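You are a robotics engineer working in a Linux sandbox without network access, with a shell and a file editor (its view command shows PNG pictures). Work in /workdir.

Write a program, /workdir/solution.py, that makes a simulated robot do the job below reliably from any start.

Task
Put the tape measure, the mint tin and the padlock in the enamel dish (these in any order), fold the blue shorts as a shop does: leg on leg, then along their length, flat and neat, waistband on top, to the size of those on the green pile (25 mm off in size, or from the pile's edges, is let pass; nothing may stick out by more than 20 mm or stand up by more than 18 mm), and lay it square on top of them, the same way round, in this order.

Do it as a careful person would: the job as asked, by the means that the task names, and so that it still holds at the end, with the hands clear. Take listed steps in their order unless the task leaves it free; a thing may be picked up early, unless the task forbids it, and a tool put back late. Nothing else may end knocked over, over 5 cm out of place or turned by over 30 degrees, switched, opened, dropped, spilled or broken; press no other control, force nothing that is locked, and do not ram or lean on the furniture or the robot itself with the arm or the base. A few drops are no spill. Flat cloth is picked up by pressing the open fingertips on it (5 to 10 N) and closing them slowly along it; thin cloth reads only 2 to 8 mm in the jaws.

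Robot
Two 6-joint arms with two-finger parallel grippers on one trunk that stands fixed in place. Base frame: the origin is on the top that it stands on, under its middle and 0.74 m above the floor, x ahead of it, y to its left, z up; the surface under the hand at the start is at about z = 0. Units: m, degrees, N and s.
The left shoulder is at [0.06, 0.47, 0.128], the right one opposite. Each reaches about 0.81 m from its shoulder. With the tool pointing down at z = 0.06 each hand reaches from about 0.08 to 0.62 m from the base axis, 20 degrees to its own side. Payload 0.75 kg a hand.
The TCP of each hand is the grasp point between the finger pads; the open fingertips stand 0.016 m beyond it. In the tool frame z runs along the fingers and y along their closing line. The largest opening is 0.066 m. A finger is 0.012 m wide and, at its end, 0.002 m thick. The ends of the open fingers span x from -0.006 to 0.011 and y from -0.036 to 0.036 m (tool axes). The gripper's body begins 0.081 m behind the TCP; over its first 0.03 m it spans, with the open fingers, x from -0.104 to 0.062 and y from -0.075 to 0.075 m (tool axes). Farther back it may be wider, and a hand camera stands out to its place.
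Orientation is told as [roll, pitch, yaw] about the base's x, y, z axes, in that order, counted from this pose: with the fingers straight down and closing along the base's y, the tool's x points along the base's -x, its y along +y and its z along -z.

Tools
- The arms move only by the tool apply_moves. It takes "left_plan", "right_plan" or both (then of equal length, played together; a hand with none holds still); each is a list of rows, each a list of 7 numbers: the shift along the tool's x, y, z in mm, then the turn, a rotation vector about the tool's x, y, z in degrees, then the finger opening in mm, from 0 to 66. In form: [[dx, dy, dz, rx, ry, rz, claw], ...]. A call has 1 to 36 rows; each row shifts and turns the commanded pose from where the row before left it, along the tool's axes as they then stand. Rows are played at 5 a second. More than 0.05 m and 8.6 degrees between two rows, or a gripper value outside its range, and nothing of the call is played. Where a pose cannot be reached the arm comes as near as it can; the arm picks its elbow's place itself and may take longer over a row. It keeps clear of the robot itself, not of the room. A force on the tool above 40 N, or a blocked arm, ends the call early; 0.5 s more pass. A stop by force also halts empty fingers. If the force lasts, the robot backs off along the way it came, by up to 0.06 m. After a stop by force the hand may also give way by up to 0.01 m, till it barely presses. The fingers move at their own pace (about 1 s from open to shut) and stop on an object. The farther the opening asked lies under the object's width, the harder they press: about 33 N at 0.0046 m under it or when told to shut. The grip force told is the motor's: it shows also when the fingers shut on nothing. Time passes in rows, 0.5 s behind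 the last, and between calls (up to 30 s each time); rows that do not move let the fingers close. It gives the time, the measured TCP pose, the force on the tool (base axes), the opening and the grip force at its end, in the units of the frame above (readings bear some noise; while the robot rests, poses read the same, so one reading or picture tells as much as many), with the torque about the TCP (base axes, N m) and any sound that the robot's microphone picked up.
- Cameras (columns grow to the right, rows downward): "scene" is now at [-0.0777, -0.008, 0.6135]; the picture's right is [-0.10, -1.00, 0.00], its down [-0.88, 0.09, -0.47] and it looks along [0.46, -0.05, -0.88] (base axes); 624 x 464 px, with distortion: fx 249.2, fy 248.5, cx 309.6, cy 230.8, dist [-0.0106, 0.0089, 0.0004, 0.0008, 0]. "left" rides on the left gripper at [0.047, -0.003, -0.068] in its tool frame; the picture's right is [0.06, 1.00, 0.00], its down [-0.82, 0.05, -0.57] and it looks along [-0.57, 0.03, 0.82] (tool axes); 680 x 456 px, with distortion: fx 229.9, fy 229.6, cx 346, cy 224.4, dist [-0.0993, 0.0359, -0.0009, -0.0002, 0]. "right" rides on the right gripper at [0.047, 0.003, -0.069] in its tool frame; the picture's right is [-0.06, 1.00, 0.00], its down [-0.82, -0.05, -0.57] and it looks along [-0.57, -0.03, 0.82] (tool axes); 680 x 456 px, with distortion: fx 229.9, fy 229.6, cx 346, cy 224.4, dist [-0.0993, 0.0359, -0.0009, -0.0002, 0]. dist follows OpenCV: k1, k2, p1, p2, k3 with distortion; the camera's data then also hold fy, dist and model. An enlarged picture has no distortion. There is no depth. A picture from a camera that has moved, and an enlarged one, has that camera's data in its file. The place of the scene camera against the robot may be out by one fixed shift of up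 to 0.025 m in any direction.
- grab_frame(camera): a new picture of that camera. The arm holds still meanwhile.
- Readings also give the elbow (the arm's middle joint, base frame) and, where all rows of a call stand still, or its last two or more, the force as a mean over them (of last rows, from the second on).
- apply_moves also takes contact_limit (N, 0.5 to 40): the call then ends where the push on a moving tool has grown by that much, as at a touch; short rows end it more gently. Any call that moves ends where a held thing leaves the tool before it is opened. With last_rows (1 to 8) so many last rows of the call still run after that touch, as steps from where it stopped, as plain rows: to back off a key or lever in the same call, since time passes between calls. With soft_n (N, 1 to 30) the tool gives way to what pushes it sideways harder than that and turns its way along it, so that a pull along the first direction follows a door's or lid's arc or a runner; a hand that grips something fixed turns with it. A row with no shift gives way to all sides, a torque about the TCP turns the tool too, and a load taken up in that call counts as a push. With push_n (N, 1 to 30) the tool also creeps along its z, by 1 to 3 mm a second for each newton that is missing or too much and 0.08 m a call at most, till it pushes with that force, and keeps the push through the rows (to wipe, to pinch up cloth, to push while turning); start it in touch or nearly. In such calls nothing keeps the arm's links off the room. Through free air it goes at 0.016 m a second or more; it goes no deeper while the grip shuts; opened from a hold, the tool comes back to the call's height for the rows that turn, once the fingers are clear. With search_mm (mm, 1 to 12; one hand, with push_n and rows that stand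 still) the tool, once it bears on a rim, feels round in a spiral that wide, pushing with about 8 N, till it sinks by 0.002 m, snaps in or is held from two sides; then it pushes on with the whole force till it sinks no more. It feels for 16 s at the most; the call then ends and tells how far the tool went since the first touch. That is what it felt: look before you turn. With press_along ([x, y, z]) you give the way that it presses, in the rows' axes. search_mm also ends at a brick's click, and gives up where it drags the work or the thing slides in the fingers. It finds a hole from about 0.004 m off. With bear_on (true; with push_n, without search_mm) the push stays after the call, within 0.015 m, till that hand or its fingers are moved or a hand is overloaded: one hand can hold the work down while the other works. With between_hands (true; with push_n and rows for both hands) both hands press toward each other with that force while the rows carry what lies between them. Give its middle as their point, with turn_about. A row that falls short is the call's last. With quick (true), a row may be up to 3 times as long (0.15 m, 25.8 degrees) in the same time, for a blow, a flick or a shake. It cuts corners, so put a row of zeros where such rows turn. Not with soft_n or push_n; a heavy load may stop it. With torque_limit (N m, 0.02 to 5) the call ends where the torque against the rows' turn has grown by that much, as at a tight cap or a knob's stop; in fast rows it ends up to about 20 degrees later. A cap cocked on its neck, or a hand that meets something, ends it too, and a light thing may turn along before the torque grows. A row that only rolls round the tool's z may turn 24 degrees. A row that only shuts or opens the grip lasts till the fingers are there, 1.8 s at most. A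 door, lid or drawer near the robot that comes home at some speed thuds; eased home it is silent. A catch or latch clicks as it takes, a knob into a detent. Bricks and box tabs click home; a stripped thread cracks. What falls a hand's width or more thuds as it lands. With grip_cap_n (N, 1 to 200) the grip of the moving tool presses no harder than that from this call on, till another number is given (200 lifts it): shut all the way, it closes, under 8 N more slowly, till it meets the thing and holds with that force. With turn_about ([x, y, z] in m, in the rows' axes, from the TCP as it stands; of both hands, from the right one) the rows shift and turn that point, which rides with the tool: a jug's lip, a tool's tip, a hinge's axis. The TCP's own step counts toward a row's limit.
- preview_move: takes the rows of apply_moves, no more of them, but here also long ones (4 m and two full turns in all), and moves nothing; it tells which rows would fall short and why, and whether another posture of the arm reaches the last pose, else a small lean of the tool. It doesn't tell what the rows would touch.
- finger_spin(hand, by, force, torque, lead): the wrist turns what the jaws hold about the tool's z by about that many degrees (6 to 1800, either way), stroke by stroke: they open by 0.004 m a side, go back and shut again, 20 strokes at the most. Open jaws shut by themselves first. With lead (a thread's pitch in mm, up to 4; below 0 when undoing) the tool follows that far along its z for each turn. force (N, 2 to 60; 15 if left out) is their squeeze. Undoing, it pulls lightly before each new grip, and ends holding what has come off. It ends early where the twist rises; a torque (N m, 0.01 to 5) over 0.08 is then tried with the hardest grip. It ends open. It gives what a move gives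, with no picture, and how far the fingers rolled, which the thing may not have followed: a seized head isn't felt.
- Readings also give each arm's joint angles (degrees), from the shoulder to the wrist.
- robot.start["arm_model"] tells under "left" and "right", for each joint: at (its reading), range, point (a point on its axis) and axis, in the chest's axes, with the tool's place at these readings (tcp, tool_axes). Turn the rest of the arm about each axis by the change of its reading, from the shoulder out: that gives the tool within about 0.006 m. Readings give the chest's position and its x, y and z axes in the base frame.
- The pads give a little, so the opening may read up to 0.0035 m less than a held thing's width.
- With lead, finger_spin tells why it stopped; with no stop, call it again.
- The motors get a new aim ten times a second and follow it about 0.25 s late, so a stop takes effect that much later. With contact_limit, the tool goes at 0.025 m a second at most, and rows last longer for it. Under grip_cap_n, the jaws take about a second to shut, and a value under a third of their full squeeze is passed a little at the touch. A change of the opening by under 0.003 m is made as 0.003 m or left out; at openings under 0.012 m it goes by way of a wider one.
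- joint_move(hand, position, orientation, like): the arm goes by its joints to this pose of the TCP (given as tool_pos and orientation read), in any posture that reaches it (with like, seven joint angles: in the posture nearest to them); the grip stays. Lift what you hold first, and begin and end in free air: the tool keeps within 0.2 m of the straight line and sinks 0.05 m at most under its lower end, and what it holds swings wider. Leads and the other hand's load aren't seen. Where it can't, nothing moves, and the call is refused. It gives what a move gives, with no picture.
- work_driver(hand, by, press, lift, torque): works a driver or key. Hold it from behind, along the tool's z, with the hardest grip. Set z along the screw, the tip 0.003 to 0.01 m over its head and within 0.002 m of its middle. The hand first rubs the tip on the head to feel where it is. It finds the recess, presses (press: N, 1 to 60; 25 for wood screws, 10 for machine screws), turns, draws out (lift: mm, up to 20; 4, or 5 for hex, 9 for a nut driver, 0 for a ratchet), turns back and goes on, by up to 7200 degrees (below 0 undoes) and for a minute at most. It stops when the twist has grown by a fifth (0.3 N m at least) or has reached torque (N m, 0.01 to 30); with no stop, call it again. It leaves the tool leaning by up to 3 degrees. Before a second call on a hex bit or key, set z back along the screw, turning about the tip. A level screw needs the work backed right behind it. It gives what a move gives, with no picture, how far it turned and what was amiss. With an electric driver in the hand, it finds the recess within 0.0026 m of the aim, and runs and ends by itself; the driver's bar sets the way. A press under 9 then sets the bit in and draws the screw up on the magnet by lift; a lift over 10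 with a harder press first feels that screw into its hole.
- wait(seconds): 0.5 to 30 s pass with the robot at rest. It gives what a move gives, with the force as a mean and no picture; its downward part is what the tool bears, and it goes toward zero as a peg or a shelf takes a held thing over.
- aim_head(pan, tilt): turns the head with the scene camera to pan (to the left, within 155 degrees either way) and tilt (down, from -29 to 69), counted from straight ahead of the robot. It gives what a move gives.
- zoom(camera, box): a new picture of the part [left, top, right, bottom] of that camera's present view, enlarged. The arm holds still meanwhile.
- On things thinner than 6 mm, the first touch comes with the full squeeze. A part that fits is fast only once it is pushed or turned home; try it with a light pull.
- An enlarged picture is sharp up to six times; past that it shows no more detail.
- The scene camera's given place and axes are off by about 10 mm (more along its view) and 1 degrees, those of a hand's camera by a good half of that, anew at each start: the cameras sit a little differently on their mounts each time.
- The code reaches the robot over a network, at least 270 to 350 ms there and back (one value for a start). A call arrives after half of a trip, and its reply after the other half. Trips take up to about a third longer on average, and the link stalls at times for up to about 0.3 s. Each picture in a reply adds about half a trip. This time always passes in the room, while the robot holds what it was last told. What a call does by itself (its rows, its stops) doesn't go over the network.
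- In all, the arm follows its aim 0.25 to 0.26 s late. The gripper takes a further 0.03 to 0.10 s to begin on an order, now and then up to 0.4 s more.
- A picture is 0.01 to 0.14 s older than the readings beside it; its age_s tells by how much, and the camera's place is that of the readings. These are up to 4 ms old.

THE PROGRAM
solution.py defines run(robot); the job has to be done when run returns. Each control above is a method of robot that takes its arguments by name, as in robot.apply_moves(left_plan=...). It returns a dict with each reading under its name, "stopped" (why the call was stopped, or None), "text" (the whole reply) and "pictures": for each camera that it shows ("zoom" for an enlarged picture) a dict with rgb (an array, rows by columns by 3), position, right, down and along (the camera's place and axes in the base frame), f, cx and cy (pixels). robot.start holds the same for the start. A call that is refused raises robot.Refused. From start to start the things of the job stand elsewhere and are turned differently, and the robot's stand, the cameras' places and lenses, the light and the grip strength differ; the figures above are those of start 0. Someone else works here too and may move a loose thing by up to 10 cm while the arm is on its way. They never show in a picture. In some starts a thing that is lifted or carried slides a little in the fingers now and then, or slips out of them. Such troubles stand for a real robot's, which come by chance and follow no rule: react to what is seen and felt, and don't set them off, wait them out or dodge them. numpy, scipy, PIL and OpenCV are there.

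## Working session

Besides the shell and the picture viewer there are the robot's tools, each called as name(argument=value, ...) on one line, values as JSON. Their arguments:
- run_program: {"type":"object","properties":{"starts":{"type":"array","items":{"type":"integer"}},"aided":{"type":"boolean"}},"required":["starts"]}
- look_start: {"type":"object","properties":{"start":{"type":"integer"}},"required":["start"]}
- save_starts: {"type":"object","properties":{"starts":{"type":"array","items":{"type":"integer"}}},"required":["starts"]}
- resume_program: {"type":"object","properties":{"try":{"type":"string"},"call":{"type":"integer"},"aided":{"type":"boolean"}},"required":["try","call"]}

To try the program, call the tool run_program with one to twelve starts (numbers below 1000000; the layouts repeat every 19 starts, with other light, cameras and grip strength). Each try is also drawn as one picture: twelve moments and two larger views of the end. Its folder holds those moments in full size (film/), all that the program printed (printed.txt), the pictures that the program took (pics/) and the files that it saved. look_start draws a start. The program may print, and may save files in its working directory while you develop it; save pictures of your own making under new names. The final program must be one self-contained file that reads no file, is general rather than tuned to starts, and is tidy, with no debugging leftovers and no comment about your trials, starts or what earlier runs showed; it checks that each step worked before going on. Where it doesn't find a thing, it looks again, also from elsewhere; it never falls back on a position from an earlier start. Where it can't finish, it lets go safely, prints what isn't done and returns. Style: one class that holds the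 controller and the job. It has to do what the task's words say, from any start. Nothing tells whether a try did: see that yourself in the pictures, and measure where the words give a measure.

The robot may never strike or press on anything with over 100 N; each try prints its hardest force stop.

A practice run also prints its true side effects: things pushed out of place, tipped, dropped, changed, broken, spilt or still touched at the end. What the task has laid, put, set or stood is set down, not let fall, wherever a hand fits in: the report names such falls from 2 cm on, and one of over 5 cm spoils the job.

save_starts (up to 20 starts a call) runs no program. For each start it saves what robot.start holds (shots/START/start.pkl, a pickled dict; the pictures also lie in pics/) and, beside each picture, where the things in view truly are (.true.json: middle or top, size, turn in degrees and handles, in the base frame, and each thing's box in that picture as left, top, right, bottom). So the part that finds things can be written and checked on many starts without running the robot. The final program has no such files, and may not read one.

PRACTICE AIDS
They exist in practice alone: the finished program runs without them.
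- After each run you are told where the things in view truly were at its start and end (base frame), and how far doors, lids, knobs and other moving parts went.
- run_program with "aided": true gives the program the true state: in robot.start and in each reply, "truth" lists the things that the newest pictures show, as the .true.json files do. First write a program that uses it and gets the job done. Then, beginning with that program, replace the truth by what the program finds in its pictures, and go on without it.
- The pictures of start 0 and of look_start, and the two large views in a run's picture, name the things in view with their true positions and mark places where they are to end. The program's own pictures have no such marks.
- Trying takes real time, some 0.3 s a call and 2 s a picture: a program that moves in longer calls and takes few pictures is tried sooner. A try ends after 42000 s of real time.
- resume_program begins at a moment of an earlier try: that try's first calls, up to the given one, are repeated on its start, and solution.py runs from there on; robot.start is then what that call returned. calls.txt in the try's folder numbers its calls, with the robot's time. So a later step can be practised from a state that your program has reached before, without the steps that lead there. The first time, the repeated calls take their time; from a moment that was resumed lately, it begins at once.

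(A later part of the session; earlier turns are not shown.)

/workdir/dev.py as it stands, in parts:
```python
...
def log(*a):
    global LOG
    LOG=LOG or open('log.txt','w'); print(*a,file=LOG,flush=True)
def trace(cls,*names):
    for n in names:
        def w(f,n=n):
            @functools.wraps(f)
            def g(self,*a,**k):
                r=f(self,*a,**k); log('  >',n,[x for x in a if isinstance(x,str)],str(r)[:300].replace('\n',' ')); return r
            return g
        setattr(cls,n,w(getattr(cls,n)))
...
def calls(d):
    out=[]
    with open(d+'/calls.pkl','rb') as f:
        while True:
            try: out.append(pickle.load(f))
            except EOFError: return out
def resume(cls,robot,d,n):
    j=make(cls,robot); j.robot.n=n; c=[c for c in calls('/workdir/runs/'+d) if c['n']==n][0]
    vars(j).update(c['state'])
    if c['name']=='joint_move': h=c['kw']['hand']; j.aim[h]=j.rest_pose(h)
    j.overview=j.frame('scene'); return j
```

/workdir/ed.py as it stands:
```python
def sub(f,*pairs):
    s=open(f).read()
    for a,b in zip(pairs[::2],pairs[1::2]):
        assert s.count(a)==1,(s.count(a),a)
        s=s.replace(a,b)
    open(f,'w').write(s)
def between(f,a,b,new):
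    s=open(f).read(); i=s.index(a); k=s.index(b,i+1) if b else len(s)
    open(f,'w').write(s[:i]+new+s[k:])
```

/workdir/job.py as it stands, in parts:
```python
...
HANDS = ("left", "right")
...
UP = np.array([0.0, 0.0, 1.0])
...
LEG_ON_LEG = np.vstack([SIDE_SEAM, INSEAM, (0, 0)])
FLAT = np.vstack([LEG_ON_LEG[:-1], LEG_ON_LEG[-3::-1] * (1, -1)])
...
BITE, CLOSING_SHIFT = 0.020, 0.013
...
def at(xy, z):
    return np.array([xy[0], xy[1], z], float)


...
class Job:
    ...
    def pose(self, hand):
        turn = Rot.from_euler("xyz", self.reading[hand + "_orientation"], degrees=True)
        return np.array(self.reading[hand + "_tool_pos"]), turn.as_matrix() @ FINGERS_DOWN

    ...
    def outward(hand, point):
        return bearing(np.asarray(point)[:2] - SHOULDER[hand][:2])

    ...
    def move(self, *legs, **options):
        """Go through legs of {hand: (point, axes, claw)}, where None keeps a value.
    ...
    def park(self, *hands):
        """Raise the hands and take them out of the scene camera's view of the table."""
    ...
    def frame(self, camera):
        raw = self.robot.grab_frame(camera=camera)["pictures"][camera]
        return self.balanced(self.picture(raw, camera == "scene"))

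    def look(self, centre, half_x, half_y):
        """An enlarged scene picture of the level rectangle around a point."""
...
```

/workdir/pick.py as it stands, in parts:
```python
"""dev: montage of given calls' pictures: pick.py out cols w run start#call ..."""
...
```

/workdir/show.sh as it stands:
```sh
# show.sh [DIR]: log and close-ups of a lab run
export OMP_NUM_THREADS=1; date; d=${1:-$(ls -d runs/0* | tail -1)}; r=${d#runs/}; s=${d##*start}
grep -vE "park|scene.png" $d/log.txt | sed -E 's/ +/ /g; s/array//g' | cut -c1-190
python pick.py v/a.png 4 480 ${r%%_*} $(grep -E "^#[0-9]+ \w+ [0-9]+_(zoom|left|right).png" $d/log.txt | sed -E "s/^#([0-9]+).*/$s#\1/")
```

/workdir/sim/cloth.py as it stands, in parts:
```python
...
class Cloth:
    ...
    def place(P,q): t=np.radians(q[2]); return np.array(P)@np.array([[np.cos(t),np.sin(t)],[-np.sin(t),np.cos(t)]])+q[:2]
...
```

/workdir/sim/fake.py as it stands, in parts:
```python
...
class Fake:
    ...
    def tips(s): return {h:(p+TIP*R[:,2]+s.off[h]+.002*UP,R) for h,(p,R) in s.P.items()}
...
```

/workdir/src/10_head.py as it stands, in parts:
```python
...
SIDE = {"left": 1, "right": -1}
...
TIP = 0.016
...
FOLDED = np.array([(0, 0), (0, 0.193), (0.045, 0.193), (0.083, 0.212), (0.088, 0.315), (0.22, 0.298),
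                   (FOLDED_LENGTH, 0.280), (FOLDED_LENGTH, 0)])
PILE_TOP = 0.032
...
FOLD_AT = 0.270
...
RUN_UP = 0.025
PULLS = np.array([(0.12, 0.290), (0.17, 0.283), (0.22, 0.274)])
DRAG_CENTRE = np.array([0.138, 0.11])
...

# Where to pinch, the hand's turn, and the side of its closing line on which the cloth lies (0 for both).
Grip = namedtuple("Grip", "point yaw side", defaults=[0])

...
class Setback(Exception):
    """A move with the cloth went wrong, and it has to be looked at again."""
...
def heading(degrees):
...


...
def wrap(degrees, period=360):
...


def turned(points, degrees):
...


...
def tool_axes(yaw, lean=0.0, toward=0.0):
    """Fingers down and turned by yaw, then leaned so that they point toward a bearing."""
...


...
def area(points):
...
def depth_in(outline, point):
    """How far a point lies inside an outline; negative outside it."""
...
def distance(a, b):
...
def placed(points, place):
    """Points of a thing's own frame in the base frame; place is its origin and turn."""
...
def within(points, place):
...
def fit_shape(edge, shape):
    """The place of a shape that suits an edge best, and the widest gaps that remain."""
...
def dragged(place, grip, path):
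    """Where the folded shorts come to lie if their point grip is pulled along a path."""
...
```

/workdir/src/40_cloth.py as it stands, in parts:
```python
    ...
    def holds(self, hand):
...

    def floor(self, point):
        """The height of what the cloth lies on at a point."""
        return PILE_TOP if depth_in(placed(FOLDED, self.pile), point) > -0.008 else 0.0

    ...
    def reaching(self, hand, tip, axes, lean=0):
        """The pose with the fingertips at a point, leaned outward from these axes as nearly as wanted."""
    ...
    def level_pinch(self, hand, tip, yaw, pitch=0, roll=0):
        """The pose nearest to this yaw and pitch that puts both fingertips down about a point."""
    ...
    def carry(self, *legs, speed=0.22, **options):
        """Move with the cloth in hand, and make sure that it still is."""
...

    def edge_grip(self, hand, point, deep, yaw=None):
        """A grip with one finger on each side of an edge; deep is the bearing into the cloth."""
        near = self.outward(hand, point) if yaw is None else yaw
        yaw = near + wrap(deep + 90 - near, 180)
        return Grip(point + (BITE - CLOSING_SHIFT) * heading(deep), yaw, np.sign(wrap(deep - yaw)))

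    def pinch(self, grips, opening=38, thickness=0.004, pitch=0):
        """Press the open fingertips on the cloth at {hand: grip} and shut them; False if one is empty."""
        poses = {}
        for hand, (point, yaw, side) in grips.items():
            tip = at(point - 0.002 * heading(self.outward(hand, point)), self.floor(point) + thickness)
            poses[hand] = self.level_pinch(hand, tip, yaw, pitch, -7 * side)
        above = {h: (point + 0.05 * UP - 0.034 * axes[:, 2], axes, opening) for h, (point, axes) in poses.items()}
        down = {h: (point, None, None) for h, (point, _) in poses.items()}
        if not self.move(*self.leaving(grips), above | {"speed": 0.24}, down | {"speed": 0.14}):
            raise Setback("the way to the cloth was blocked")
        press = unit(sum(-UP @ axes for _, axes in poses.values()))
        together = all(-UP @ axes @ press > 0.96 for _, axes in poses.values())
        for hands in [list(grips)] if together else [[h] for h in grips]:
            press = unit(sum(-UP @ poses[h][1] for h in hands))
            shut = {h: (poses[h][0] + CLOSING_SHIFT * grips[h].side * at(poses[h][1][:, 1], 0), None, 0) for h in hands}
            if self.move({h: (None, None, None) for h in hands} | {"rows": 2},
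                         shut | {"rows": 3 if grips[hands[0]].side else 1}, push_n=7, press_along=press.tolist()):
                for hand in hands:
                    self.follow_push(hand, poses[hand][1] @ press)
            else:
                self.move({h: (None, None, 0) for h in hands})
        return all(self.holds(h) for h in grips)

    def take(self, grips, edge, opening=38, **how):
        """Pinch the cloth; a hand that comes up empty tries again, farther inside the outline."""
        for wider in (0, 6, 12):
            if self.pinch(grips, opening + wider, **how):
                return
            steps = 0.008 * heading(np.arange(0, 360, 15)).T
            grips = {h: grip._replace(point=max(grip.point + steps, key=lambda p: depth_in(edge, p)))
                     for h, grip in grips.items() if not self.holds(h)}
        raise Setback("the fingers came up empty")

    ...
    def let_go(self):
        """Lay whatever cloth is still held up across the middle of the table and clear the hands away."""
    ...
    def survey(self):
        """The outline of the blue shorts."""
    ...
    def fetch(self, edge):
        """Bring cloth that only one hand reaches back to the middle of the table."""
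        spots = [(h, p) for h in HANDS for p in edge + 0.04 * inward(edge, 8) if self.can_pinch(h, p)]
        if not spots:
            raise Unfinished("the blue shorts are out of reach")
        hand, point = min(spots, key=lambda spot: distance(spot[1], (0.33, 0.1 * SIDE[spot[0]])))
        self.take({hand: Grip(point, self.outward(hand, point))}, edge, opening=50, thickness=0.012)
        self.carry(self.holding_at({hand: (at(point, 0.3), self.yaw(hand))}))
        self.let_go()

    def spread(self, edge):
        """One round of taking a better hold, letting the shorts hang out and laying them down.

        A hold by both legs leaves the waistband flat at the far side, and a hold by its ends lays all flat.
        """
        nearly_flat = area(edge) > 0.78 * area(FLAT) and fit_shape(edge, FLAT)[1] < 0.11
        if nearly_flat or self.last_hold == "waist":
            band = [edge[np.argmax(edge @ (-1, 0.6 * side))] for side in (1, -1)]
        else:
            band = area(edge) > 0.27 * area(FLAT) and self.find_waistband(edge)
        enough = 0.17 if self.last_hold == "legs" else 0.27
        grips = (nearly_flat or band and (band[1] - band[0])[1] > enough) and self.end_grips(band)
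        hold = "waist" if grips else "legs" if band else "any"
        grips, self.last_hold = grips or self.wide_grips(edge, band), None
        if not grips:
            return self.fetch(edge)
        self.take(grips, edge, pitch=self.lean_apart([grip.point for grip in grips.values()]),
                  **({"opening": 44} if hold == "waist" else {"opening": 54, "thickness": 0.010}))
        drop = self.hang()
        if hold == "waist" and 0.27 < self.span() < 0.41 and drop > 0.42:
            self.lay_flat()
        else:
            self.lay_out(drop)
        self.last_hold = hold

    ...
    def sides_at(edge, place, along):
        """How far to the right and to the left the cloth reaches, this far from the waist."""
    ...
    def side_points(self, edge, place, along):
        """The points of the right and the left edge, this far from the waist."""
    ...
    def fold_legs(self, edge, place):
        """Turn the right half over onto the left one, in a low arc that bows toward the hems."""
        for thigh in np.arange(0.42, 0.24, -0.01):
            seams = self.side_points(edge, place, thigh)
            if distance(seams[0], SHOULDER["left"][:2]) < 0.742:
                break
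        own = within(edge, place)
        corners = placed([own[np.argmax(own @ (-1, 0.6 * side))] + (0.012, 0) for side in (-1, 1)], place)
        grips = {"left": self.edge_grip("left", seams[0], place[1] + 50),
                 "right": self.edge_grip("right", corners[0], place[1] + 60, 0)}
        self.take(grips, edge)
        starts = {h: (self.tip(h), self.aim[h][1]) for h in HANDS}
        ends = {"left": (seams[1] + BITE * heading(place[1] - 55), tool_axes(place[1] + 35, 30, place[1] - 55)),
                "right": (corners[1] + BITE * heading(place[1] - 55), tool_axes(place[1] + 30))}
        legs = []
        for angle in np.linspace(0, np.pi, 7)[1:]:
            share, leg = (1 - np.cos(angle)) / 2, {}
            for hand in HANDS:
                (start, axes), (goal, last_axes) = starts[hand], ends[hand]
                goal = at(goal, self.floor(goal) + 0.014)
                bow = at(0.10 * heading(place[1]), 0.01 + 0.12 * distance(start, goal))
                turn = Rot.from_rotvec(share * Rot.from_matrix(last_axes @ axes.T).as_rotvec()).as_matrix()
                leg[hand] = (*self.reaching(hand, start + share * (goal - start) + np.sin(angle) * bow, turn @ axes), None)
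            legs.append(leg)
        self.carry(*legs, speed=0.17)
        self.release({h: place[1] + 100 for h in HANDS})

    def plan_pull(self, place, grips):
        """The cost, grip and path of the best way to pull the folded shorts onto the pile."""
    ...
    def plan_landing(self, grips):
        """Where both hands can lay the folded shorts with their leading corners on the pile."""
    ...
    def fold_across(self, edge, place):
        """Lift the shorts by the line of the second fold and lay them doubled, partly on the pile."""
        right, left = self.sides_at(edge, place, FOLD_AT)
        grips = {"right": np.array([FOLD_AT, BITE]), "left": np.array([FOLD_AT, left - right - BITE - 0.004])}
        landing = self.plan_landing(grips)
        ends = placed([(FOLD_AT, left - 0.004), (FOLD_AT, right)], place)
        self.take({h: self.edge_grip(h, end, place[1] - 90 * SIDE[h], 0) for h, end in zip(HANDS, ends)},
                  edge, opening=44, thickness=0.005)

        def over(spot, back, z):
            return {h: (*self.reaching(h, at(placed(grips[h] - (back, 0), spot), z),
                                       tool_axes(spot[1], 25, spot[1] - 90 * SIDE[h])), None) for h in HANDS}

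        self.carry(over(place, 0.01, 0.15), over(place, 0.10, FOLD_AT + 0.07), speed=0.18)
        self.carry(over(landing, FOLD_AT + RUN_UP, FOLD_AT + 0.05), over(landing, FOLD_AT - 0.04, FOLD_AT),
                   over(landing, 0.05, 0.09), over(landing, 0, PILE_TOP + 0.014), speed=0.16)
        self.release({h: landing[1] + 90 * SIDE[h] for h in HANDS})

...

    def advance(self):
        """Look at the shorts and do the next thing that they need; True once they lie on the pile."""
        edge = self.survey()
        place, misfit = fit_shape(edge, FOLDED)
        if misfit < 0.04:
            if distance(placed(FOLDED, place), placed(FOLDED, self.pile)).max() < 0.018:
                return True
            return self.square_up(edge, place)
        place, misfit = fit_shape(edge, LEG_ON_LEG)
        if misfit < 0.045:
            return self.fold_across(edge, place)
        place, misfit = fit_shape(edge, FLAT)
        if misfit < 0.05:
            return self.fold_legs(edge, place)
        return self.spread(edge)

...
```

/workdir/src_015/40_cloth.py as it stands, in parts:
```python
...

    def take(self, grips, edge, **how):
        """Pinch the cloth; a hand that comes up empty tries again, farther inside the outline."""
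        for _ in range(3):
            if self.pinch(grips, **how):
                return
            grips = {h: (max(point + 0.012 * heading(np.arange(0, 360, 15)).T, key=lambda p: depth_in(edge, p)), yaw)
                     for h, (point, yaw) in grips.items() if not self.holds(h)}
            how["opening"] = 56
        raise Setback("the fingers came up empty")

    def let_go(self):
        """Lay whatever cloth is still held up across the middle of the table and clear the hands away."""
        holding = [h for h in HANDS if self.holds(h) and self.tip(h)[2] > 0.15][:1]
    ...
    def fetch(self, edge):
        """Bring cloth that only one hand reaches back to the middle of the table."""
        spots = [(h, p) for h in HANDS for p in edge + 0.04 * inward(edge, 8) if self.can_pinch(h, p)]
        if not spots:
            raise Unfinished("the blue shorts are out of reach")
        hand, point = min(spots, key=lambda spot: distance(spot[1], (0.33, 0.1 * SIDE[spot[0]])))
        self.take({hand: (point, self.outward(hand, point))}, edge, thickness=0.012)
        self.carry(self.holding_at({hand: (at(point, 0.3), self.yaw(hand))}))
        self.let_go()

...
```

```bash
cd /workdir && sh show.sh runs/017_start62
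```

```text
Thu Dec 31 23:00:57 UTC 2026
#105 survey 134_zoom.png ([[0.555, -0.231, 0.007], [0.603, 0.345, 0.004], [0.125, 0.28, 0.012], [0.115, -0.082, 0.01]], [0.113, 0.105, 0.002], 0.94, 0.027)
== fit (([0.1092, 0.095 ]), -3.744253755616667) 0.014004950187380847 0.9562566601965404
#106 199.6|25 pinch l p=[ 0.363 -0.182 0.02 ] e=[-4. -4. 5.] F=[-3.7, 6.0, 8.7] w=38.1 
#106 199.6|25 pinch r p=[ 0.12 -0.069 0.017] e=[ 0. -0. -3.] F=[0.1, 0.2, 2.7] w=36.6 
#107 201.5|49 pinch l p=[ 0.371 -0.176 0.02 ] e=[-5. -7. 5.] F=[2.0, -7.5, 8.4] w=4.0 
#108 203.9|82 pinch r p=[ 0.126 -0.059 0.015] e=[-1. -0. -5.] F=[-1.1, -4.7, 8.9] w=4.0 
#109 209.3|149 carry l p=[0.412 0.33 0.023] e=[-1. -3. -5.] F=[4.4, -1.9, -0.2] w=1.9 
#109 209.3|149 carry r p=[0.154 0.25 0.017] e=[ 7. -4. -8.] F=[-0.1, -4.5, 2.5] w=3.4 
#110 carry 140_zoom.png ([[0.61, 0.331, 0.009], [0.587, 0.357, 0.005], [0.115, 0.266, 0.012], [0.177, 0.245, 0.023]], [0.11, 0.125, 0.022], 0.49, 0.042)
#111 212.0|188 release l p=[0.409 0.357 0.031] e=[-1. -2. -7.] F=[4.2, -1.0, -1.0] w=22.0 
#111 212.0|188 release r p=[0.148 0.257 0.022] e=[ 6. -4. -12.] F=[-1.1, -8.8, 0.8] w=22.3 
#116 survey 147_zoom.png ([[0.612, 0.334, 0.009], [0.587, 0.36, 0.005], [0.115, 0.264, 0.012], [0.171, 0.287, 0.024]], [0.11, 0.122, 0.021], 0.5, 0.049)
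== fit (([0.1085, 0.1051]), -5.594423114695886) 0.02337951073064908 0.998381897767617
 > plan_landing [] (([0.1899, 0.2694]), -16)
#117 225.2|240 pinch l p=[0.401 0.349 0.02 ] e=[-0. 4. -0.] F=[0.2, 0.0, 1.5] w=44.0 
#117 225.2|240 pinch r p=[0.36 0.09 0.024] e=[-6. 3. 8.] F=[-0.6, -1.5, 10.6] w=44.0 
#118 227.1|271 pinch l p=[0.399 0.34 0.018] e=[-1. 8. -3.] F=[-1.3, 3.1, 4.6] w=2.2 
#119 229.6|329 pinch r p=[0.365 0.092 0.026] e=[ 0. 2. 10.] F=[0.7, 1.7, 9.5] w=5.6 
#120 233.3|441 carry l p=[0.304 0.346 0.348] e=[ 1. 2. -6.] F=[0.3, -0.1, -3.8] w=2.2 
#120 233.3|441 carry r p=[0.279 0.103 0.319] e=[ 2. 5. -32.] F=[0.2, -0.1, -3.9] w=3.4 
#121 carry 153_zoom.png ([[0.366, 0.339, 0.081], [0.334, 0.41, 0.19], [0.26, 0.255, 0.072], [0.235, 0.256, 0.122]], [0.254, 0.094, 0.092], 0.12, 0.353)
#122 238.9|598 carry l p=[0.514 0.446 0.058] e=[-7. 4. -2.] F=[-4.6, -0.5, 0.8] w=2.2 
#122 238.9|598 carry r p=[0.442 0.198 0.033] e=[ -7. -2. -19.] F=[-4.5, -3.4, 2.0] w=3.4 
#123 carry 155_zoom.png ([[0.356, 0.461, 0.052], [0.398, 0.521, 0.047], [0.241, 0.411, 0.01], [0.276, 0.408, 0.029]], [0.225, 0.25, 0.008], 0.29, 0.065)
#124 242.2|710 release l p=[0.522 0.464 0.068] e=[-5. -2. -2.] F=[-5.5, 0.0, 0.9] w=22.3 
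#124 242.2|710 release r p=[0.435 0.175 0.031] e=[ -7. -1. -32.] F=[3.7, 4.2, -4.1] w=22.3 
#129 survey 162_zoom.png ([[0.356, 0.462, 0.051], [0.398, 0.521, 0.047], [0.24, 0.411, 0.01], [0.276, 0.408, 0.029]], [0.225, 0.25, 0.008], 0.29, 0.062)
== fit (([0.2281, 0.2463]), -10.750773588353788) 0.0388669826257245 1.0088688094393103
#130 252.6|783 pinch l p=[0.398 0.525 0.053] e=[-2. 2. -0.] F=[0.6, -0.6, 1.2] w=44.3 
#131 254.5|847 pinch l p=[0.397 0.522 0.047] e=[ 0. 10. -6.] F=[4.1, 6.0, 6.0] w=0.0 
#132 257.8|929 pinch l p=[0.406 0.519 0.057] e=[-1. -1. 4.] F=[0.4, 0.7, 0.6] w=49.9 
#133 259.6|992 pinch l p=[0.404 0.512 0.05 ] e=[ 1. 5. -3.] F=[4.0, 3.3, 6.4] w=2.2 
#134 264.1|1144 carry l p=[0.298 0.72 0.061] e=[ 0. -12. -0.] F=[-1.5, -4.5, 0.3] w=1.9 
#135 carry 169_zoom.png ([[0.356, 0.475, 0.033], [0.292, 0.717, 0.044], [0.203, 0.423, 0.007], [0.245, 0.437, 0.061]], [0.266, 0.278, 0.014], 0.33, 0.076)
#136 267.1|1229 release l p=[0.294 0.747 0.071] e=[ -1. -10. -0.] F=[-1.3, -4.2, -0.3] w=22.0 
#140 survey 174_zoom.png ([[0.356, 0.475, 0.033], [0.294, 0.711, 0.036], [0.202, 0.424, 0.008], [0.245, 0.435, 0.06]], [0.266, 0.277, 0.013], 0.33, 0.076)
== fit (([0.2787, 0.2618]), 23.929383885825764) 0.08339221698015181 1.1087889883472593
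```

View /workdir/v/a.png

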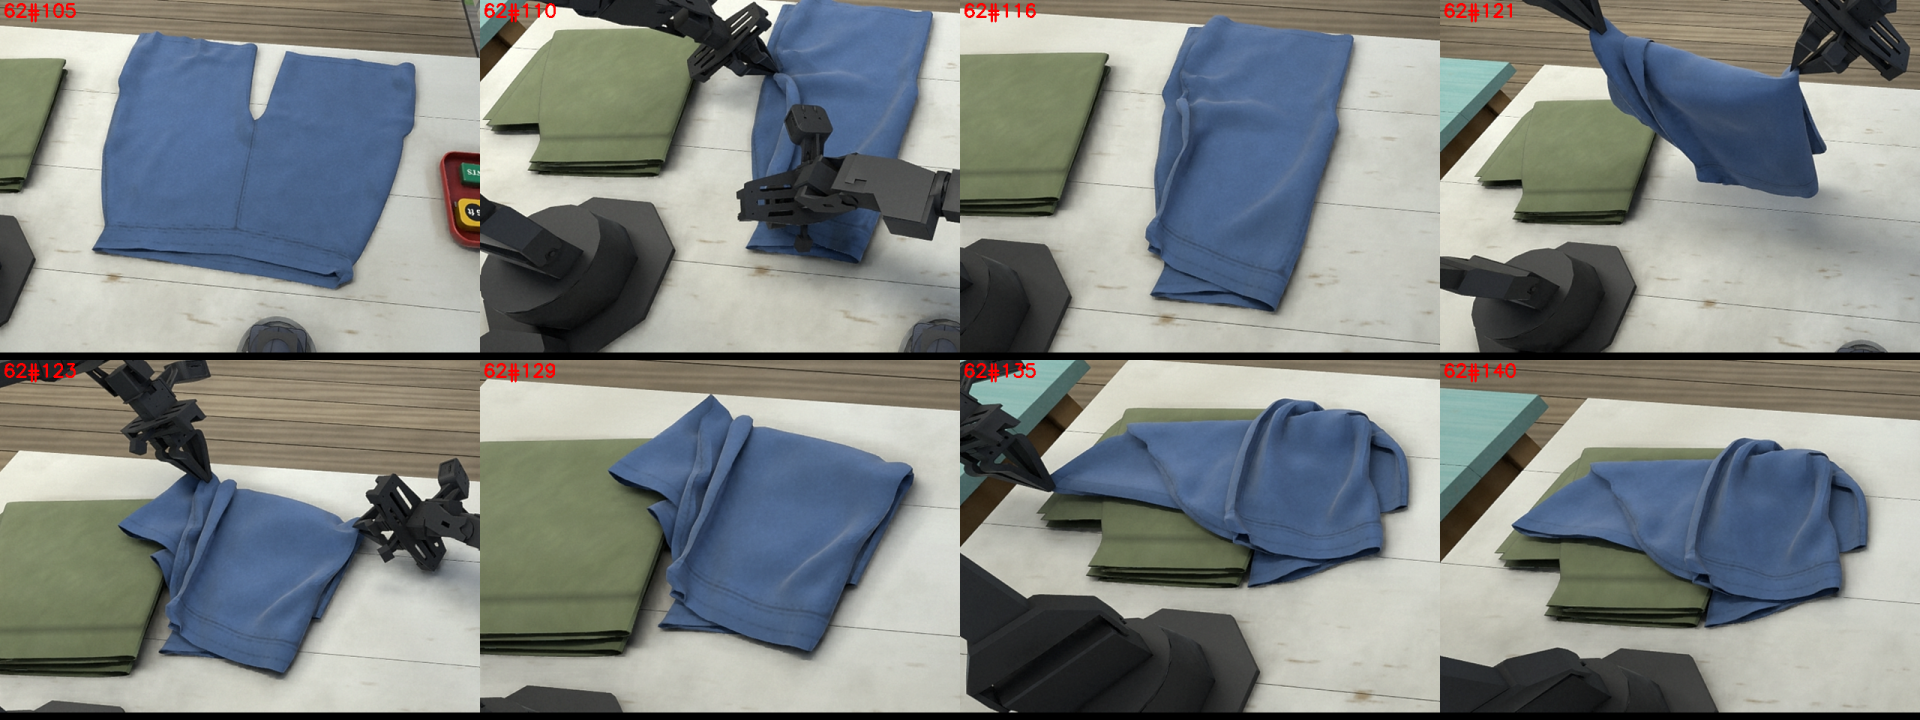

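```bash
cd /workdir
python - <<'E'
from ed import *
f='src/40_cloth.py'
between(f,"    def release(self, ways):","    def let_go(self):",'''    def settle(self, tips, speed=0.08):
        """Take the fingertips to {hand: point}, aiming off by as much as they trail now."""
        goals = {h: tip + self.aim[h][0] - self.pose(h)[0] for h, tip in tips.items()}
        self.move({h: (*self.reaching(h, goal, self.aim[h][1]), None) for h, goal in goals.items()} | {"speed": speed})

    def release(self, tips, ways):
        """Set the cloth down at {hand: point} and stroke its edge out along {hand: bearing}."""
        self.settle(tips)
        self.move({h: (None, None, 16) for h in tips})
        self.settle({h: tip + at(0.04 * heading(ways[h]), 0) for h, tip in tips.items()})
        self.park(*tips)

''')
between(f,'''        ends = {"left": (seams[1] + BITE''',"    def plan_pull",'''        ends = {"left": (seams[1] + turned((0.008, -0.014), place[1]), tool_axes(place[1] + 20)),
                "right": (corners[1] + turned((0.002, -0.014), place[1]), tool_axes(place[1] + 20))}
        ends = {h: (at(point, self.floor(point) + 0.014), axes) for h, (point, axes) in ends.items()}
        legs = []
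        for angle in np.linspace(0, np.pi, 7)[1:]:
            share, leg = (1 - np.cos(angle)) / 2, {}
            for hand in HANDS:
                (start, axes), (goal, last_axes) = starts[hand], ends[hand]
                bow = at(0.10 * heading(place[1]), 0.12 * distance(start, goal))
                turn = Rot.from_rotvec(share * Rot.from_matrix(last_axes @ axes.T).as_rotvec()).as_matrix()
                tip = start + share * (goal + 0.018 * UP - start) + np.sin(angle) * bow
                leg[hand] = (*self.reaching(hand, tip, turn @ axes), None)
            legs.append(leg)
        self.carry(*legs, speed=0.17)
        self.release({h: goal for h, (goal, _) in ends.items()}, {"left": place[1] + 100, "right": place[1] + 105})

''')
E
sh build.sh
cat > lab3.py <<'E'
import sys; sys.path.insert(0,'/workdir')
from dev import *
class Dev(Job):
    def settle(s,tips,**k):
        super().settle(tips,**k)
        m=np.mean([s.tip(h) for h in tips],0); s.look(m,.2,.16)
    def lab(s):
        for shape,action in((FLAT,s.fold_legs),(LEG_ON_LEG,None)):
            edge=s.survey(); place,m=fit_shape(edge,shape); log('== fit',place,m,area(edge)/area(shape))
            if m>.07: return
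            if action: action(edge,place)
def run(robot):
    try: resume(Dev,robot,'015_start62',102).lab()
    except Exception: log(traceback.format_exc()); print(traceback.format_exc()[-300:])
E
cp lab3.py solution.py; sed -i 's/pick.py v\/a.png 4 480/pick.py v\/a.png ${C:-4} ${W:-480}/' show.sh; cat pick.py
```

```text
"""dev: montage of given calls' pictures: pick.py out cols w run start#call ..."""
import sys,re,cv2,numpy as np
from mont import mont
out,cols,w,run=sys.argv[1:5]; ims=[]
for a in sys.argv[5:]:
    s,n=a.split('#'); d=f'runs/{run}_start{s}'
    m=re.search(rf'^#{n} (\w+) (\d+_\w+.png)',open(d+'/log.txt').read(),re.M); im=cv2.imread(f'{d}/pics/{m[2]}')
    if m[1]=='hang' and 'scene' in m[2]: im=im[:300,110:510]
    im=np.clip(im*(210/np.percentile(im,90)),0,255).astype(np.uint8); k=min(640/im.shape[1],480/im.shape[0]); im=cv2.resize(im,None,fx=k,fy=k,interpolation=cv2.INTER_AREA if k<1 else cv2.INTER_CUBIC)
    o=np.zeros((480,640,3),np.uint8); o[:im.shape[0],:im.shape[1]]=im[:480,:640]; cv2.putText(o,a,(4,22),0,.8,(0,0,255),2); ims.append(o)
mont(ims,out,int(cols),int(w))
```

resume_program(try="015_start62", call=102, aided=true)

```text
start 62: the program ran to its end; ended at 222 s after 17 calls; force stops 0; side effects: none; picture: runs/018_start62/film.png
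truly, at the start (base frame, m): tape measure middle [0.393, -0.428, 0.01], turned -7.0 degrees; pocket dish top [0.26, -0.31, 0.004], turned 90.0 degrees; mint tin middle [0.418, -0.257, 0.009], turned 69.0 degrees; padlock middle [0.484, -0.143, 0.008], turned 164.0 degrees; blue shorts middle [0.337, 0.089, 0.029], its own corners (two of the hem, then the upper outer ends) [[0.417, 0.039, 0.008], [0.41, 0.156, 0.001], [0.26, 0.098, 0.002], [0.379, -0.001, 0.005]], the middle of its top edge [0.273, -0.007, 0.002], 20% lying open; folded green shorts middle [0.335, 0.604, 0.024], turned 98.0 degrees; folded green shorts middle [0.34, 0.613, 0.008], turned 95.0 degrees; enamel dish middle [0.26, -0.31, 0.013], turned 90.0 degrees
truly, at the end (base frame, m): tape measure middle [0.229, -0.283, 0.014], turned 90.0 degrees; pocket dish top [0.26, -0.31, 0.004], turned 90.0 degrees; mint tin middle [0.302, -0.308, 0.013], turned 87.0 degrees; padlock middle [0.232, -0.334, 0.012], turned 87.0 degrees; blue shorts middle [0.358, 0.217, 0.008], its own corners (two of the hem, then the upper outer ends) [[0.572, 0.253, 0.031], [0.596, 0.349, 0.005], [0.122, 0.266, 0.01], [0.159, 0.3, 0.017]], the middle of its top edge [0.111, 0.127, 0.021], 46% lying open; folded green shorts middle [0.335, 0.604, 0.024], turned 98.0 degrees; folded green shorts middle [0.34, 0.613, 0.008], turned 95.0 degrees; enamel dish middle [0.26, -0.31, 0.013], turned 90.0 degrees
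```

```bash
cd /workdir && C=2 W=700 sh show.sh
```

```text
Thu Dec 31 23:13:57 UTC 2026
#105 survey 134_zoom.png ([[0.555, -0.231, 0.007], [0.603, 0.345, 0.004], [0.125, 0.28, 0.012], [0.115, -0.082, 0.01]], [0.113, 0.105, 0.002], 0.94, 0.027)
== fit (([0.1092, 0.095 ]), -3.744253755616667) 0.014004950187380847 0.9562566601965404
#106 199.6|32 pinch l p=[ 0.363 -0.182 0.02 ] e=[-4. -4. 5.] F=[-3.7, 6.0, 8.7] w=38.1 
#106 199.6|32 pinch r p=[ 0.12 -0.069 0.017] e=[ 0. -0. -3.] F=[0.1, 0.2, 2.7] w=36.6 
#107 201.5|62 pinch l p=[ 0.371 -0.176 0.02 ] e=[-5. -7. 5.] F=[2.0, -7.5, 8.4] w=4.0 
#108 203.9|96 pinch r p=[ 0.126 -0.059 0.015] e=[-1. -0. -5.] F=[-1.1, -4.7, 8.9] w=4.0 
#109 208.8|230 carry l p=[0.412 0.327 0.04 ] e=[-1. -3. -8.] F=[4.5, -2.1, -1.5] w=1.9 
#109 208.8|230 carry r p=[0.141 0.252 0.028] e=[ 3. -4. -15.] F=[-0.9, -7.9, 0.6] w=3.4 
#110 209.9|252 settle l p=[0.413 0.328 0.036] e=[-1. -4. -2.] F=[1.4, -1.1, 1.8] w=1.9 
#110 209.9|252 settle r p=[0.141 0.257 0.022] e=[ 6. -3. -17.] F=[0.2, 4.8, 0.0] w=3.4 
#111 settle 141_zoom.png ([[0.579, 0.252, 0.033], [0.596, 0.349, 0.005], [0.121, 0.267, 0.008], [0.165, 0.25, 0.023]], [0.112, 0.129, 0.022], 0.44, 0.041)
#112 211.8|287 release l p=[0.413 0.329 0.036] e=[-1. -3. -2.] F=[-0.3, -1.3, 2.2] w=16.1 
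#112 211.8|287 release r p=[0.14 0.258 0.02 ] e=[ 4. -2. -20.] F=[0.1, 6.2, 0.0] w=16.4 
#113 213.3|309 settle l p=[0.408 0.37 0.024] e=[-2. -2. -8.] F=[3.4, -2.0, -0.9] w=16.1 
#113 213.3|309 settle r p=[0.131 0.292 0.035] e=[ 5. -3. -6.] F=[0.7, -8.1, 6.0] w=16.4 
#114 settle 144_zoom.png ([[0.572, 0.253, 0.031], [0.596, 0.349, 0.005], [0.122, 0.266, 0.01], [0.159, 0.301, 0.016]], [0.112, 0.133, 0.021], 0.45, 0.043)
#119 survey 150_zoom.png ([[0.572, 0.253, 0.031], [0.596, 0.349, 0.005], [0.122, 0.266, 0.01], [0.159, 0.3, 0.017]], [0.111, 0.127, 0.021], 0.46, 0.043)
== fit (([0.1065, 0.1137]), -6.781216841293851) 0.017859952274826316 0.9346046568378213
```

View /workdir/v/a.png

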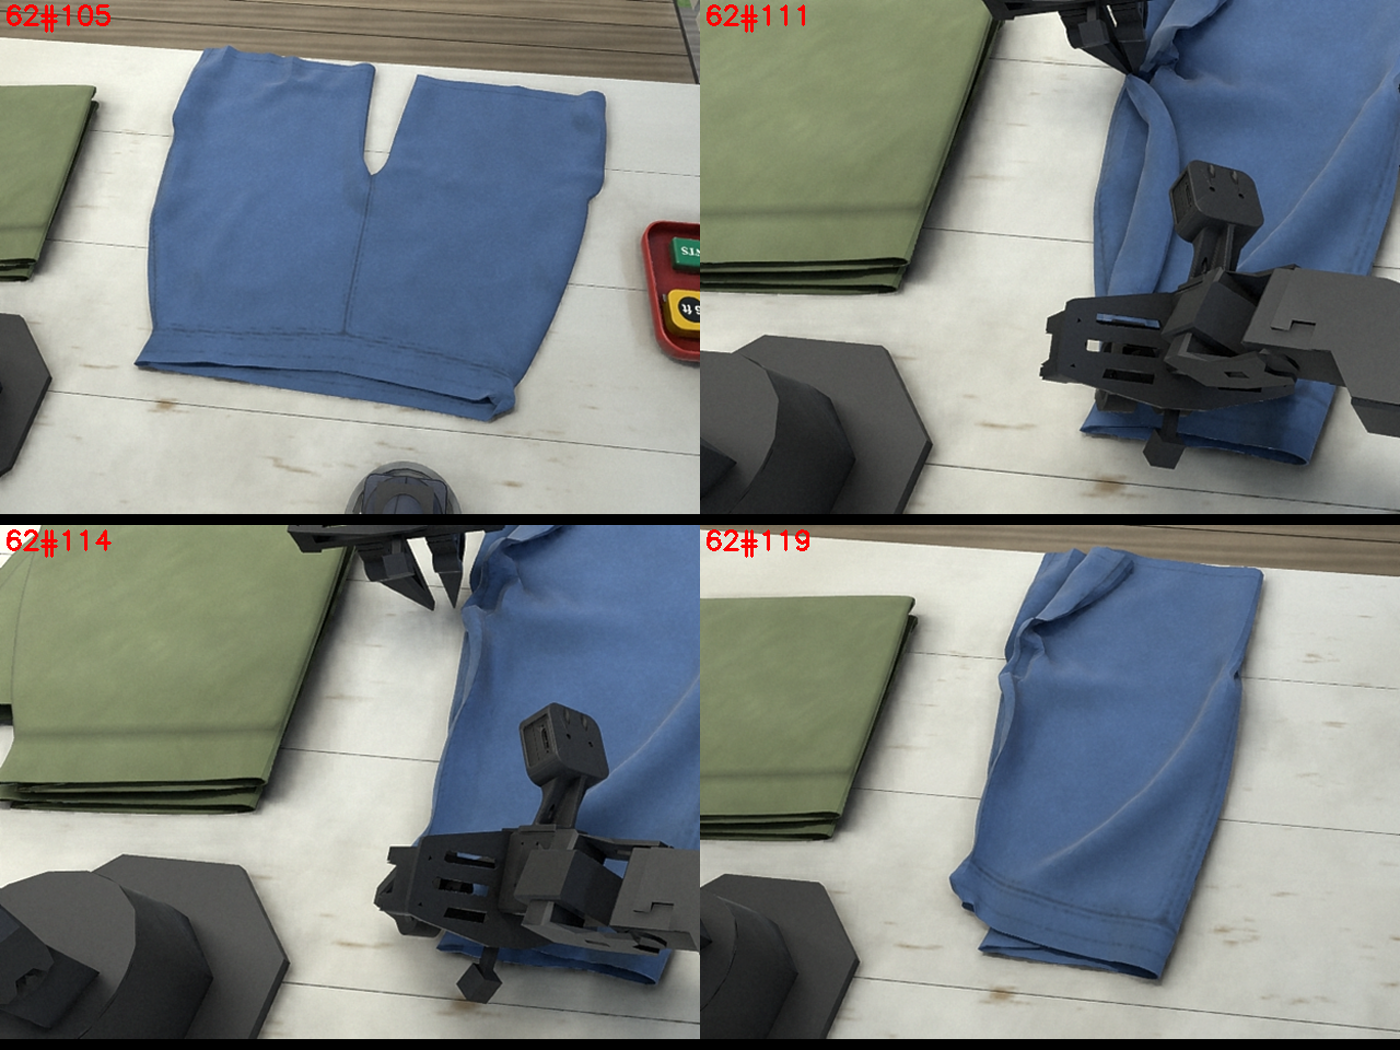

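```bash
cd /workdir && head -5 runs/018_start62/calls.txt; tail -5 runs/018_start62/calls.txt
python - <<'E'
from ed import *
f='src/40_cloth.py'
sub('src/10_head.py','''# Where to pinch, the hand's turn, and the side of its closing line on which the cloth lies (0 for both).
Grip = namedtuple("Grip", "point yaw side", defaults=[0])''','''# Where to pinch, the hand's turn, its opening, and the side of the fingers on which the cloth lies (0 for both).
Grip = namedtuple("Grip", "point yaw opening side", defaults=[54, 0])''')
between(f,"    def edge_grip(","        down = {h:",'''    def edge_grip(self, hand, point, deep, opening, yaw=None):
        """A grip with one finger on each side of an edge; deep is the bearing into the cloth."""
        near = self.outward(hand, point) if yaw is None else yaw
        yaw = near + wrap(deep + 90 - near, 180)
        return Grip(point + (opening / 2000 - 0.010) * heading(deep), yaw, opening, np.sign(wrap(deep - yaw)))

    def pinch(self, grips, thickness=0.004, pitch=0):
        """Press the open fingertips on the cloth at {hand: grip} and shut them; False if one is empty."""
        poses = {}
        for hand, (point, yaw, _, side) in grips.items():
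            tip = at(point - 0.002 * heading(self.outward(hand, point)), self.floor(point) + thickness)
            poses[hand] = self.level_pinch(hand, tip, yaw, pitch, -7 * side)
        above = {h: (point + 0.05 * UP - 0.034 * axes[:, 2], axes, grips[h].opening) for h, (point, axes) in poses.items()}
''')
between(f,"    def take(","    def settle(",'''    def take(self, grips, edge, **how):
        """Pinch the cloth; a hand that comes up empty tries again, farther inside the outline."""
        for _ in range(3):
            if self.pinch(grips, **how):
                return
            steps = 0.008 * heading(np.arange(0, 360, 15)).T
            grips = {h: grip._replace(point=max(grip.point + steps, key=lambda p: depth_in(edge, p)),
                                      opening=min(grip.opening + 6, 66))
                     for h, grip in grips.items() if not self.holds(h)}
        raise Setback("the fingers came up empty")

''')
sub(f,"edge, opening=50, thickness=0.012)","edge, thickness=0.012)",
'''                  **({"opening": 44} if hold == "waist" else {"opening": 54, "thickness": 0.010}))''','''                  thickness=0.004 if hold == "waist" else 0.010)''',
'place[1] + 50),','place[1] + 50, 36),','place[1] + 60, 0)}','place[1] + 60, 36, 0)}',
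'''    def floor(self, point):''','''    def felt_tip(self, hand):
        point, axes = self.pose(hand)
        return point + TIP * axes[:, 2]

    def floor(self, point):''')
between(f,"        right, left = self.sides_at(edge, place, FOLD_AT)","    def advance",'''        right, left = self.side_points(edge, place, FOLD_AT)
        self.take({"left": self.edge_grip("left", left, place[1] - 90, 50, 0),
                   "right": self.edge_grip("right", right, place[1] + 90, 40, 0)}, edge, thickness=0.005)
        place = right - FOLD_AT * heading(place[1]), place[1]
        grips = {h: np.array([FOLD_AT, within(self.felt_tip(h)[:2], place)[1]]) for h in HANDS}
        landing = self.plan_landing(grips)

        def over(spot, back, z):
            return {h: (*self.reaching(h, at(placed(grips[h] - (back, 0), spot), z),
                                       tool_axes(spot[1], 25, spot[1] - 90 * SIDE[h])), None) for h in HANDS}

        self.carry(over(place, 0.01, 0.15), over(place, 0.10, FOLD_AT + 0.07), speed=0.18)
        self.carry(over(landing, FOLD_AT + RUN_UP, FOLD_AT + 0.05), speed=0.16)
        self.carry(over(landing, FOLD_AT - 0.04, FOLD_AT), over(landing, 0.05, 0.09), over(landing, 0, PILE_TOP + 0.03),
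                   speed=0.16)
        ends = {h: placed(grips[h], landing) for h in HANDS}
        self.release({h: at(end, self.floor(end) + 0.022) for h, end in ends.items()},
                     {h: landing[1] + 90 * SIDE[h] for h in HANDS})

    def square_up(self, edge, place):
        """Pull the folded shorts onto the pile by the side seams."""
        _, grip, path = self.plan_pull(place, PULLS)
        rim = self.side_points(edge, place, grip[0])[1]
        self.take({"left": self.edge_grip("left", rim, place[1] - 90, 66)}, edge, thickness=0.007)
        legs = []
        for count, point in enumerate([placed(grip, place)] + path):
            yaw = dragged(place, grip, path[:count])[1]
            legs.append({"left": (*self.reaching("left", at(point, PILE_TOP + 0.025), tool_axes(yaw, 20, yaw - 90)), None)})
        self.carry(*legs, speed=0.08)
        self.release({"left": at(path[-1], PILE_TOP + 0.02)}, {"left": self.pile[1] + 90})

''')
sub('src/10_head.py',"PULLS = np.array([(0.12, 0.290), (0.17, 0.283), (0.22, 0.274)])","PULLS = np.array([(0.19, 0.25), (0.22, 0.25), (0.25, 0.245)])")
E
sh build.sh
cat > lab4.py <<'E'
import sys; sys.path.insert(0,'/workdir')
from dev import *
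class Dev(Job):
    def carry(s,*a,**k):
        try: super().carry(*a,**k)
        finally:
            hs=[h for h in HANDS if h in a[0]]; m=np.mean([s.tip(h) for h in hs],0); s.look(m-(0,0,m[2]/2),.25,.28)
            if m[2]>.25: s.frame('left')
    def lab(s):
        for shape,action in((LEG_ON_LEG,s.fold_across),(FOLDED,None)):
            edge=s.survey(); place,m=fit_shape(edge,shape); log('== fit',place,m,area(edge)/area(shape))
            if m>.07: return
            if action: action(edge,place)
trace(Dev,'plan_landing')
def run(robot):
    try: resume(Dev,robot,'018_start62',117).lab()
    except Exception: log(traceback.format_exc()); print(traceback.format_exc()[-300:])
E
cp lab4.py solution.py; python -c "
from dev import *
for c in calls('runs/018_start62')[-5:]: print(c['n'],c['name'])"
```

```text
1 1.6 s aim_head
2 2.0 s grab_frame
3 5.1 s apply_moves
4 5.4 s zoom
5 6.0 s zoom
115 215.5 s apply_moves
116 218.0 s joint_move
117 221.2 s joint_move
118 221.5 s grab_frame
119 222.1 s zoom
115 apply_moves
116 joint_move
117 joint_move
118 grab_frame
119 zoom
```

resume_program(try="018_start62", call=117, aided=true)

```text
start 62: the program ran to its end; ended at 258 s after 22 calls; force stops 0; side effects: none; picture: runs/019_start62/film.png
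truly, at the start (base frame, m): tape measure middle [0.393, -0.428, 0.01], turned -7.0 degrees; pocket dish top [0.26, -0.31, 0.004], turned 90.0 degrees; mint tin middle [0.418, -0.257, 0.009], turned 69.0 degrees; padlock middle [0.484, -0.143, 0.008], turned 164.0 degrees; blue shorts middle [0.337, 0.089, 0.029], its own corners (two of the hem, then the upper outer ends) [[0.417, 0.039, 0.008], [0.41, 0.156, 0.001], [0.26, 0.098, 0.002], [0.379, -0.001, 0.005]], the middle of its top edge [0.273, -0.007, 0.002], 20% lying open; folded green shorts middle [0.335, 0.604, 0.024], turned 98.0 degrees; folded green shorts middle [0.34, 0.613, 0.008], turned 95.0 degrees; enamel dish middle [0.26, -0.31, 0.013], turned 90.0 degrees
truly, at the end (base frame, m): tape measure middle [0.229, -0.283, 0.014], turned 90.0 degrees; pocket dish top [0.26, -0.31, 0.004], turned 90.0 degrees; mint tin middle [0.302, -0.308, 0.013], turned 87.0 degrees; padlock middle [0.232, -0.334, 0.012], turned 87.0 degrees; blue shorts middle [0.389, 0.352, 0.015], its own corners (two of the hem, then the upper outer ends) [[0.384, 0.527, 0.036], [0.365, 0.514, 0.055], [0.251, 0.407, 0.008], [0.257, 0.415, 0.022]], the middle of its top edge [0.216, 0.248, 0.015], 30% lying open; folded green shorts middle [0.335, 0.604, 0.024], turned 98.0 degrees; folded green shorts middle [0.34, 0.613, 0.008], turned 95.0 degrees; enamel dish middle [0.26, -0.31, 0.013], turned 90.0 degrees
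```

```bash
cd /workdir && sh show.sh
```

```text
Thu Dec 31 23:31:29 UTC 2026
#120 survey 152_zoom.png ([[0.572, 0.253, 0.031], [0.596, 0.349, 0.005], [0.122, 0.266, 0.01], [0.159, 0.3, 0.017]], [0.111, 0.127, 0.021], 0.46, 0.043)
== fit (([0.1071, 0.1126]), -6.6180229640614785) 0.018093922366540467 0.9346524308879178
#121 227.6|20 pinch l p=[0.402 0.341 0.02 ] e=[-1. 3. -0.] F=[0.8, 0.1, 1.5] w=51.2 
#121 227.6|20 pinch r p=[0.36 0.105 0.023] e=[-7. 2. 6.] F=[-4.0, -7.7, 10.6] w=40.0 
#122 229.5|58 pinch l p=[0.401 0.333 0.019] e=[-1. 7. -2.] F=[-1.6, 4.3, 6.6] w=3.7 
#123 231.4|108 pinch r p=[0.365 0.107 0.026] e=[1. 1. 9.] F=[-2.6, -5.6, 8.5] w=5.6 
 > plan_landing [] (([0.18 , 0.2833]), -16)
#124 235.4|226 carry l p=[0.306 0.349 0.347] e=[ 0. 1. -7.] F=[0.0, 0.1, -3.0] w=3.4 
#124 235.4|226 carry r p=[0.277 0.112 0.318] e=[ 1. 4. -33.] F=[0.4, 0.0, -3.5] w=4.7 
#125 carry 158_zoom.png ([[0.365, 0.409, 0.161], [0.298, 0.399, 0.162], [0.314, 0.252, 0.088], [0.257, 0.282, 0.12]], [0.262, 0.107, 0.1], 0.13, 0.354)
#126 carry 159_left.png ([[0.328, 0.413, 0.157], [0.266, 0.394, 0.167], [0.281, 0.256, 0.084], [0.231, 0.284, 0.124]], [0.233, 0.11, 0.101], 0.13, 0.354)
#127 239.0|307 carry l p=[0.22 0.52 0.337] e=[-1. -3. 2.] F=[1.2, -0.6, 0.7] w=3.4 
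#127 239.0|307 carry r p=[0.157 0.285 0.292] e=[ 1. 0. -27.] F=[2.5, -7.3, -1.3] w=4.3 
#128 carry 161_zoom.png ([[0.27, 0.581, 0.15], [0.204, 0.573, 0.154], [0.203, 0.436, 0.067], [0.155, 0.466, 0.105]], [0.138, 0.296, 0.079], 0.12, 0.343)
#129 carry 162_left.png ([[0.27, 0.582, 0.15], [0.205, 0.575, 0.154], [0.204, 0.436, 0.068], [0.157, 0.466, 0.105]], [0.141, 0.295, 0.079], 0.12, 0.343)
#130 244.0|429 carry l p=[0.499 0.444 0.072] e=[-7. 2. -4.] F=[-5.1, 0.0, -0.5] w=3.4 
#130 244.0|429 carry r p=[0.432 0.204 0.045] e=[ -5. -3. -23.] F=[-3.8, -1.5, 2.5] w=4.3 
#131 carry 164_zoom.png ([[0.38, 0.53, 0.036], [0.356, 0.516, 0.054], [0.251, 0.407, 0.007], [0.249, 0.412, 0.022]], [0.214, 0.246, 0.01], 0.29, 0.078)
#132 246.2|484 settle l p=[0.509 0.444 0.04 ] e=[-5. 4. -0.] F=[-1.8, 1.0, 1.7] w=3.4 
#132 246.2|484 settle r p=[0.435 0.209 0.038] e=[ -7. -1. -13.] F=[-5.2, -3.4, 6.4] w=4.3 
#133 248.1|523 release l p=[0.509 0.444 0.04 ] e=[-5. 3. -1.] F=[-1.7, -0.4, 0.8] w=16.4 
#133 248.1|523 release r p=[0.436 0.209 0.038] e=[ -6. -1. -13.] F=[-3.4, -1.1, 5.4] w=16.1 
#134 250.2|567 settle l p=[0.515 0.47 0.035] e=[-7. -8. -2.] F=[-4.2, -2.1, 1.3] w=15.8 
#134 250.2|567 settle r p=[0.427 0.173 0.04 ] e=[-5. 4. -1.] F=[2.3, 7.4, 5.4] w=16.1 
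#139 survey 173_zoom.png ([[0.384, 0.527, 0.036], [0.365, 0.514, 0.055], [0.251, 0.407, 0.008], [0.257, 0.415, 0.022]], [0.216, 0.248, 0.015], 0.3, 0.069)
== fit (([0.225 , 0.2423]), -8.990302817406933) 0.018268726026421205 0.9617971344818478
```

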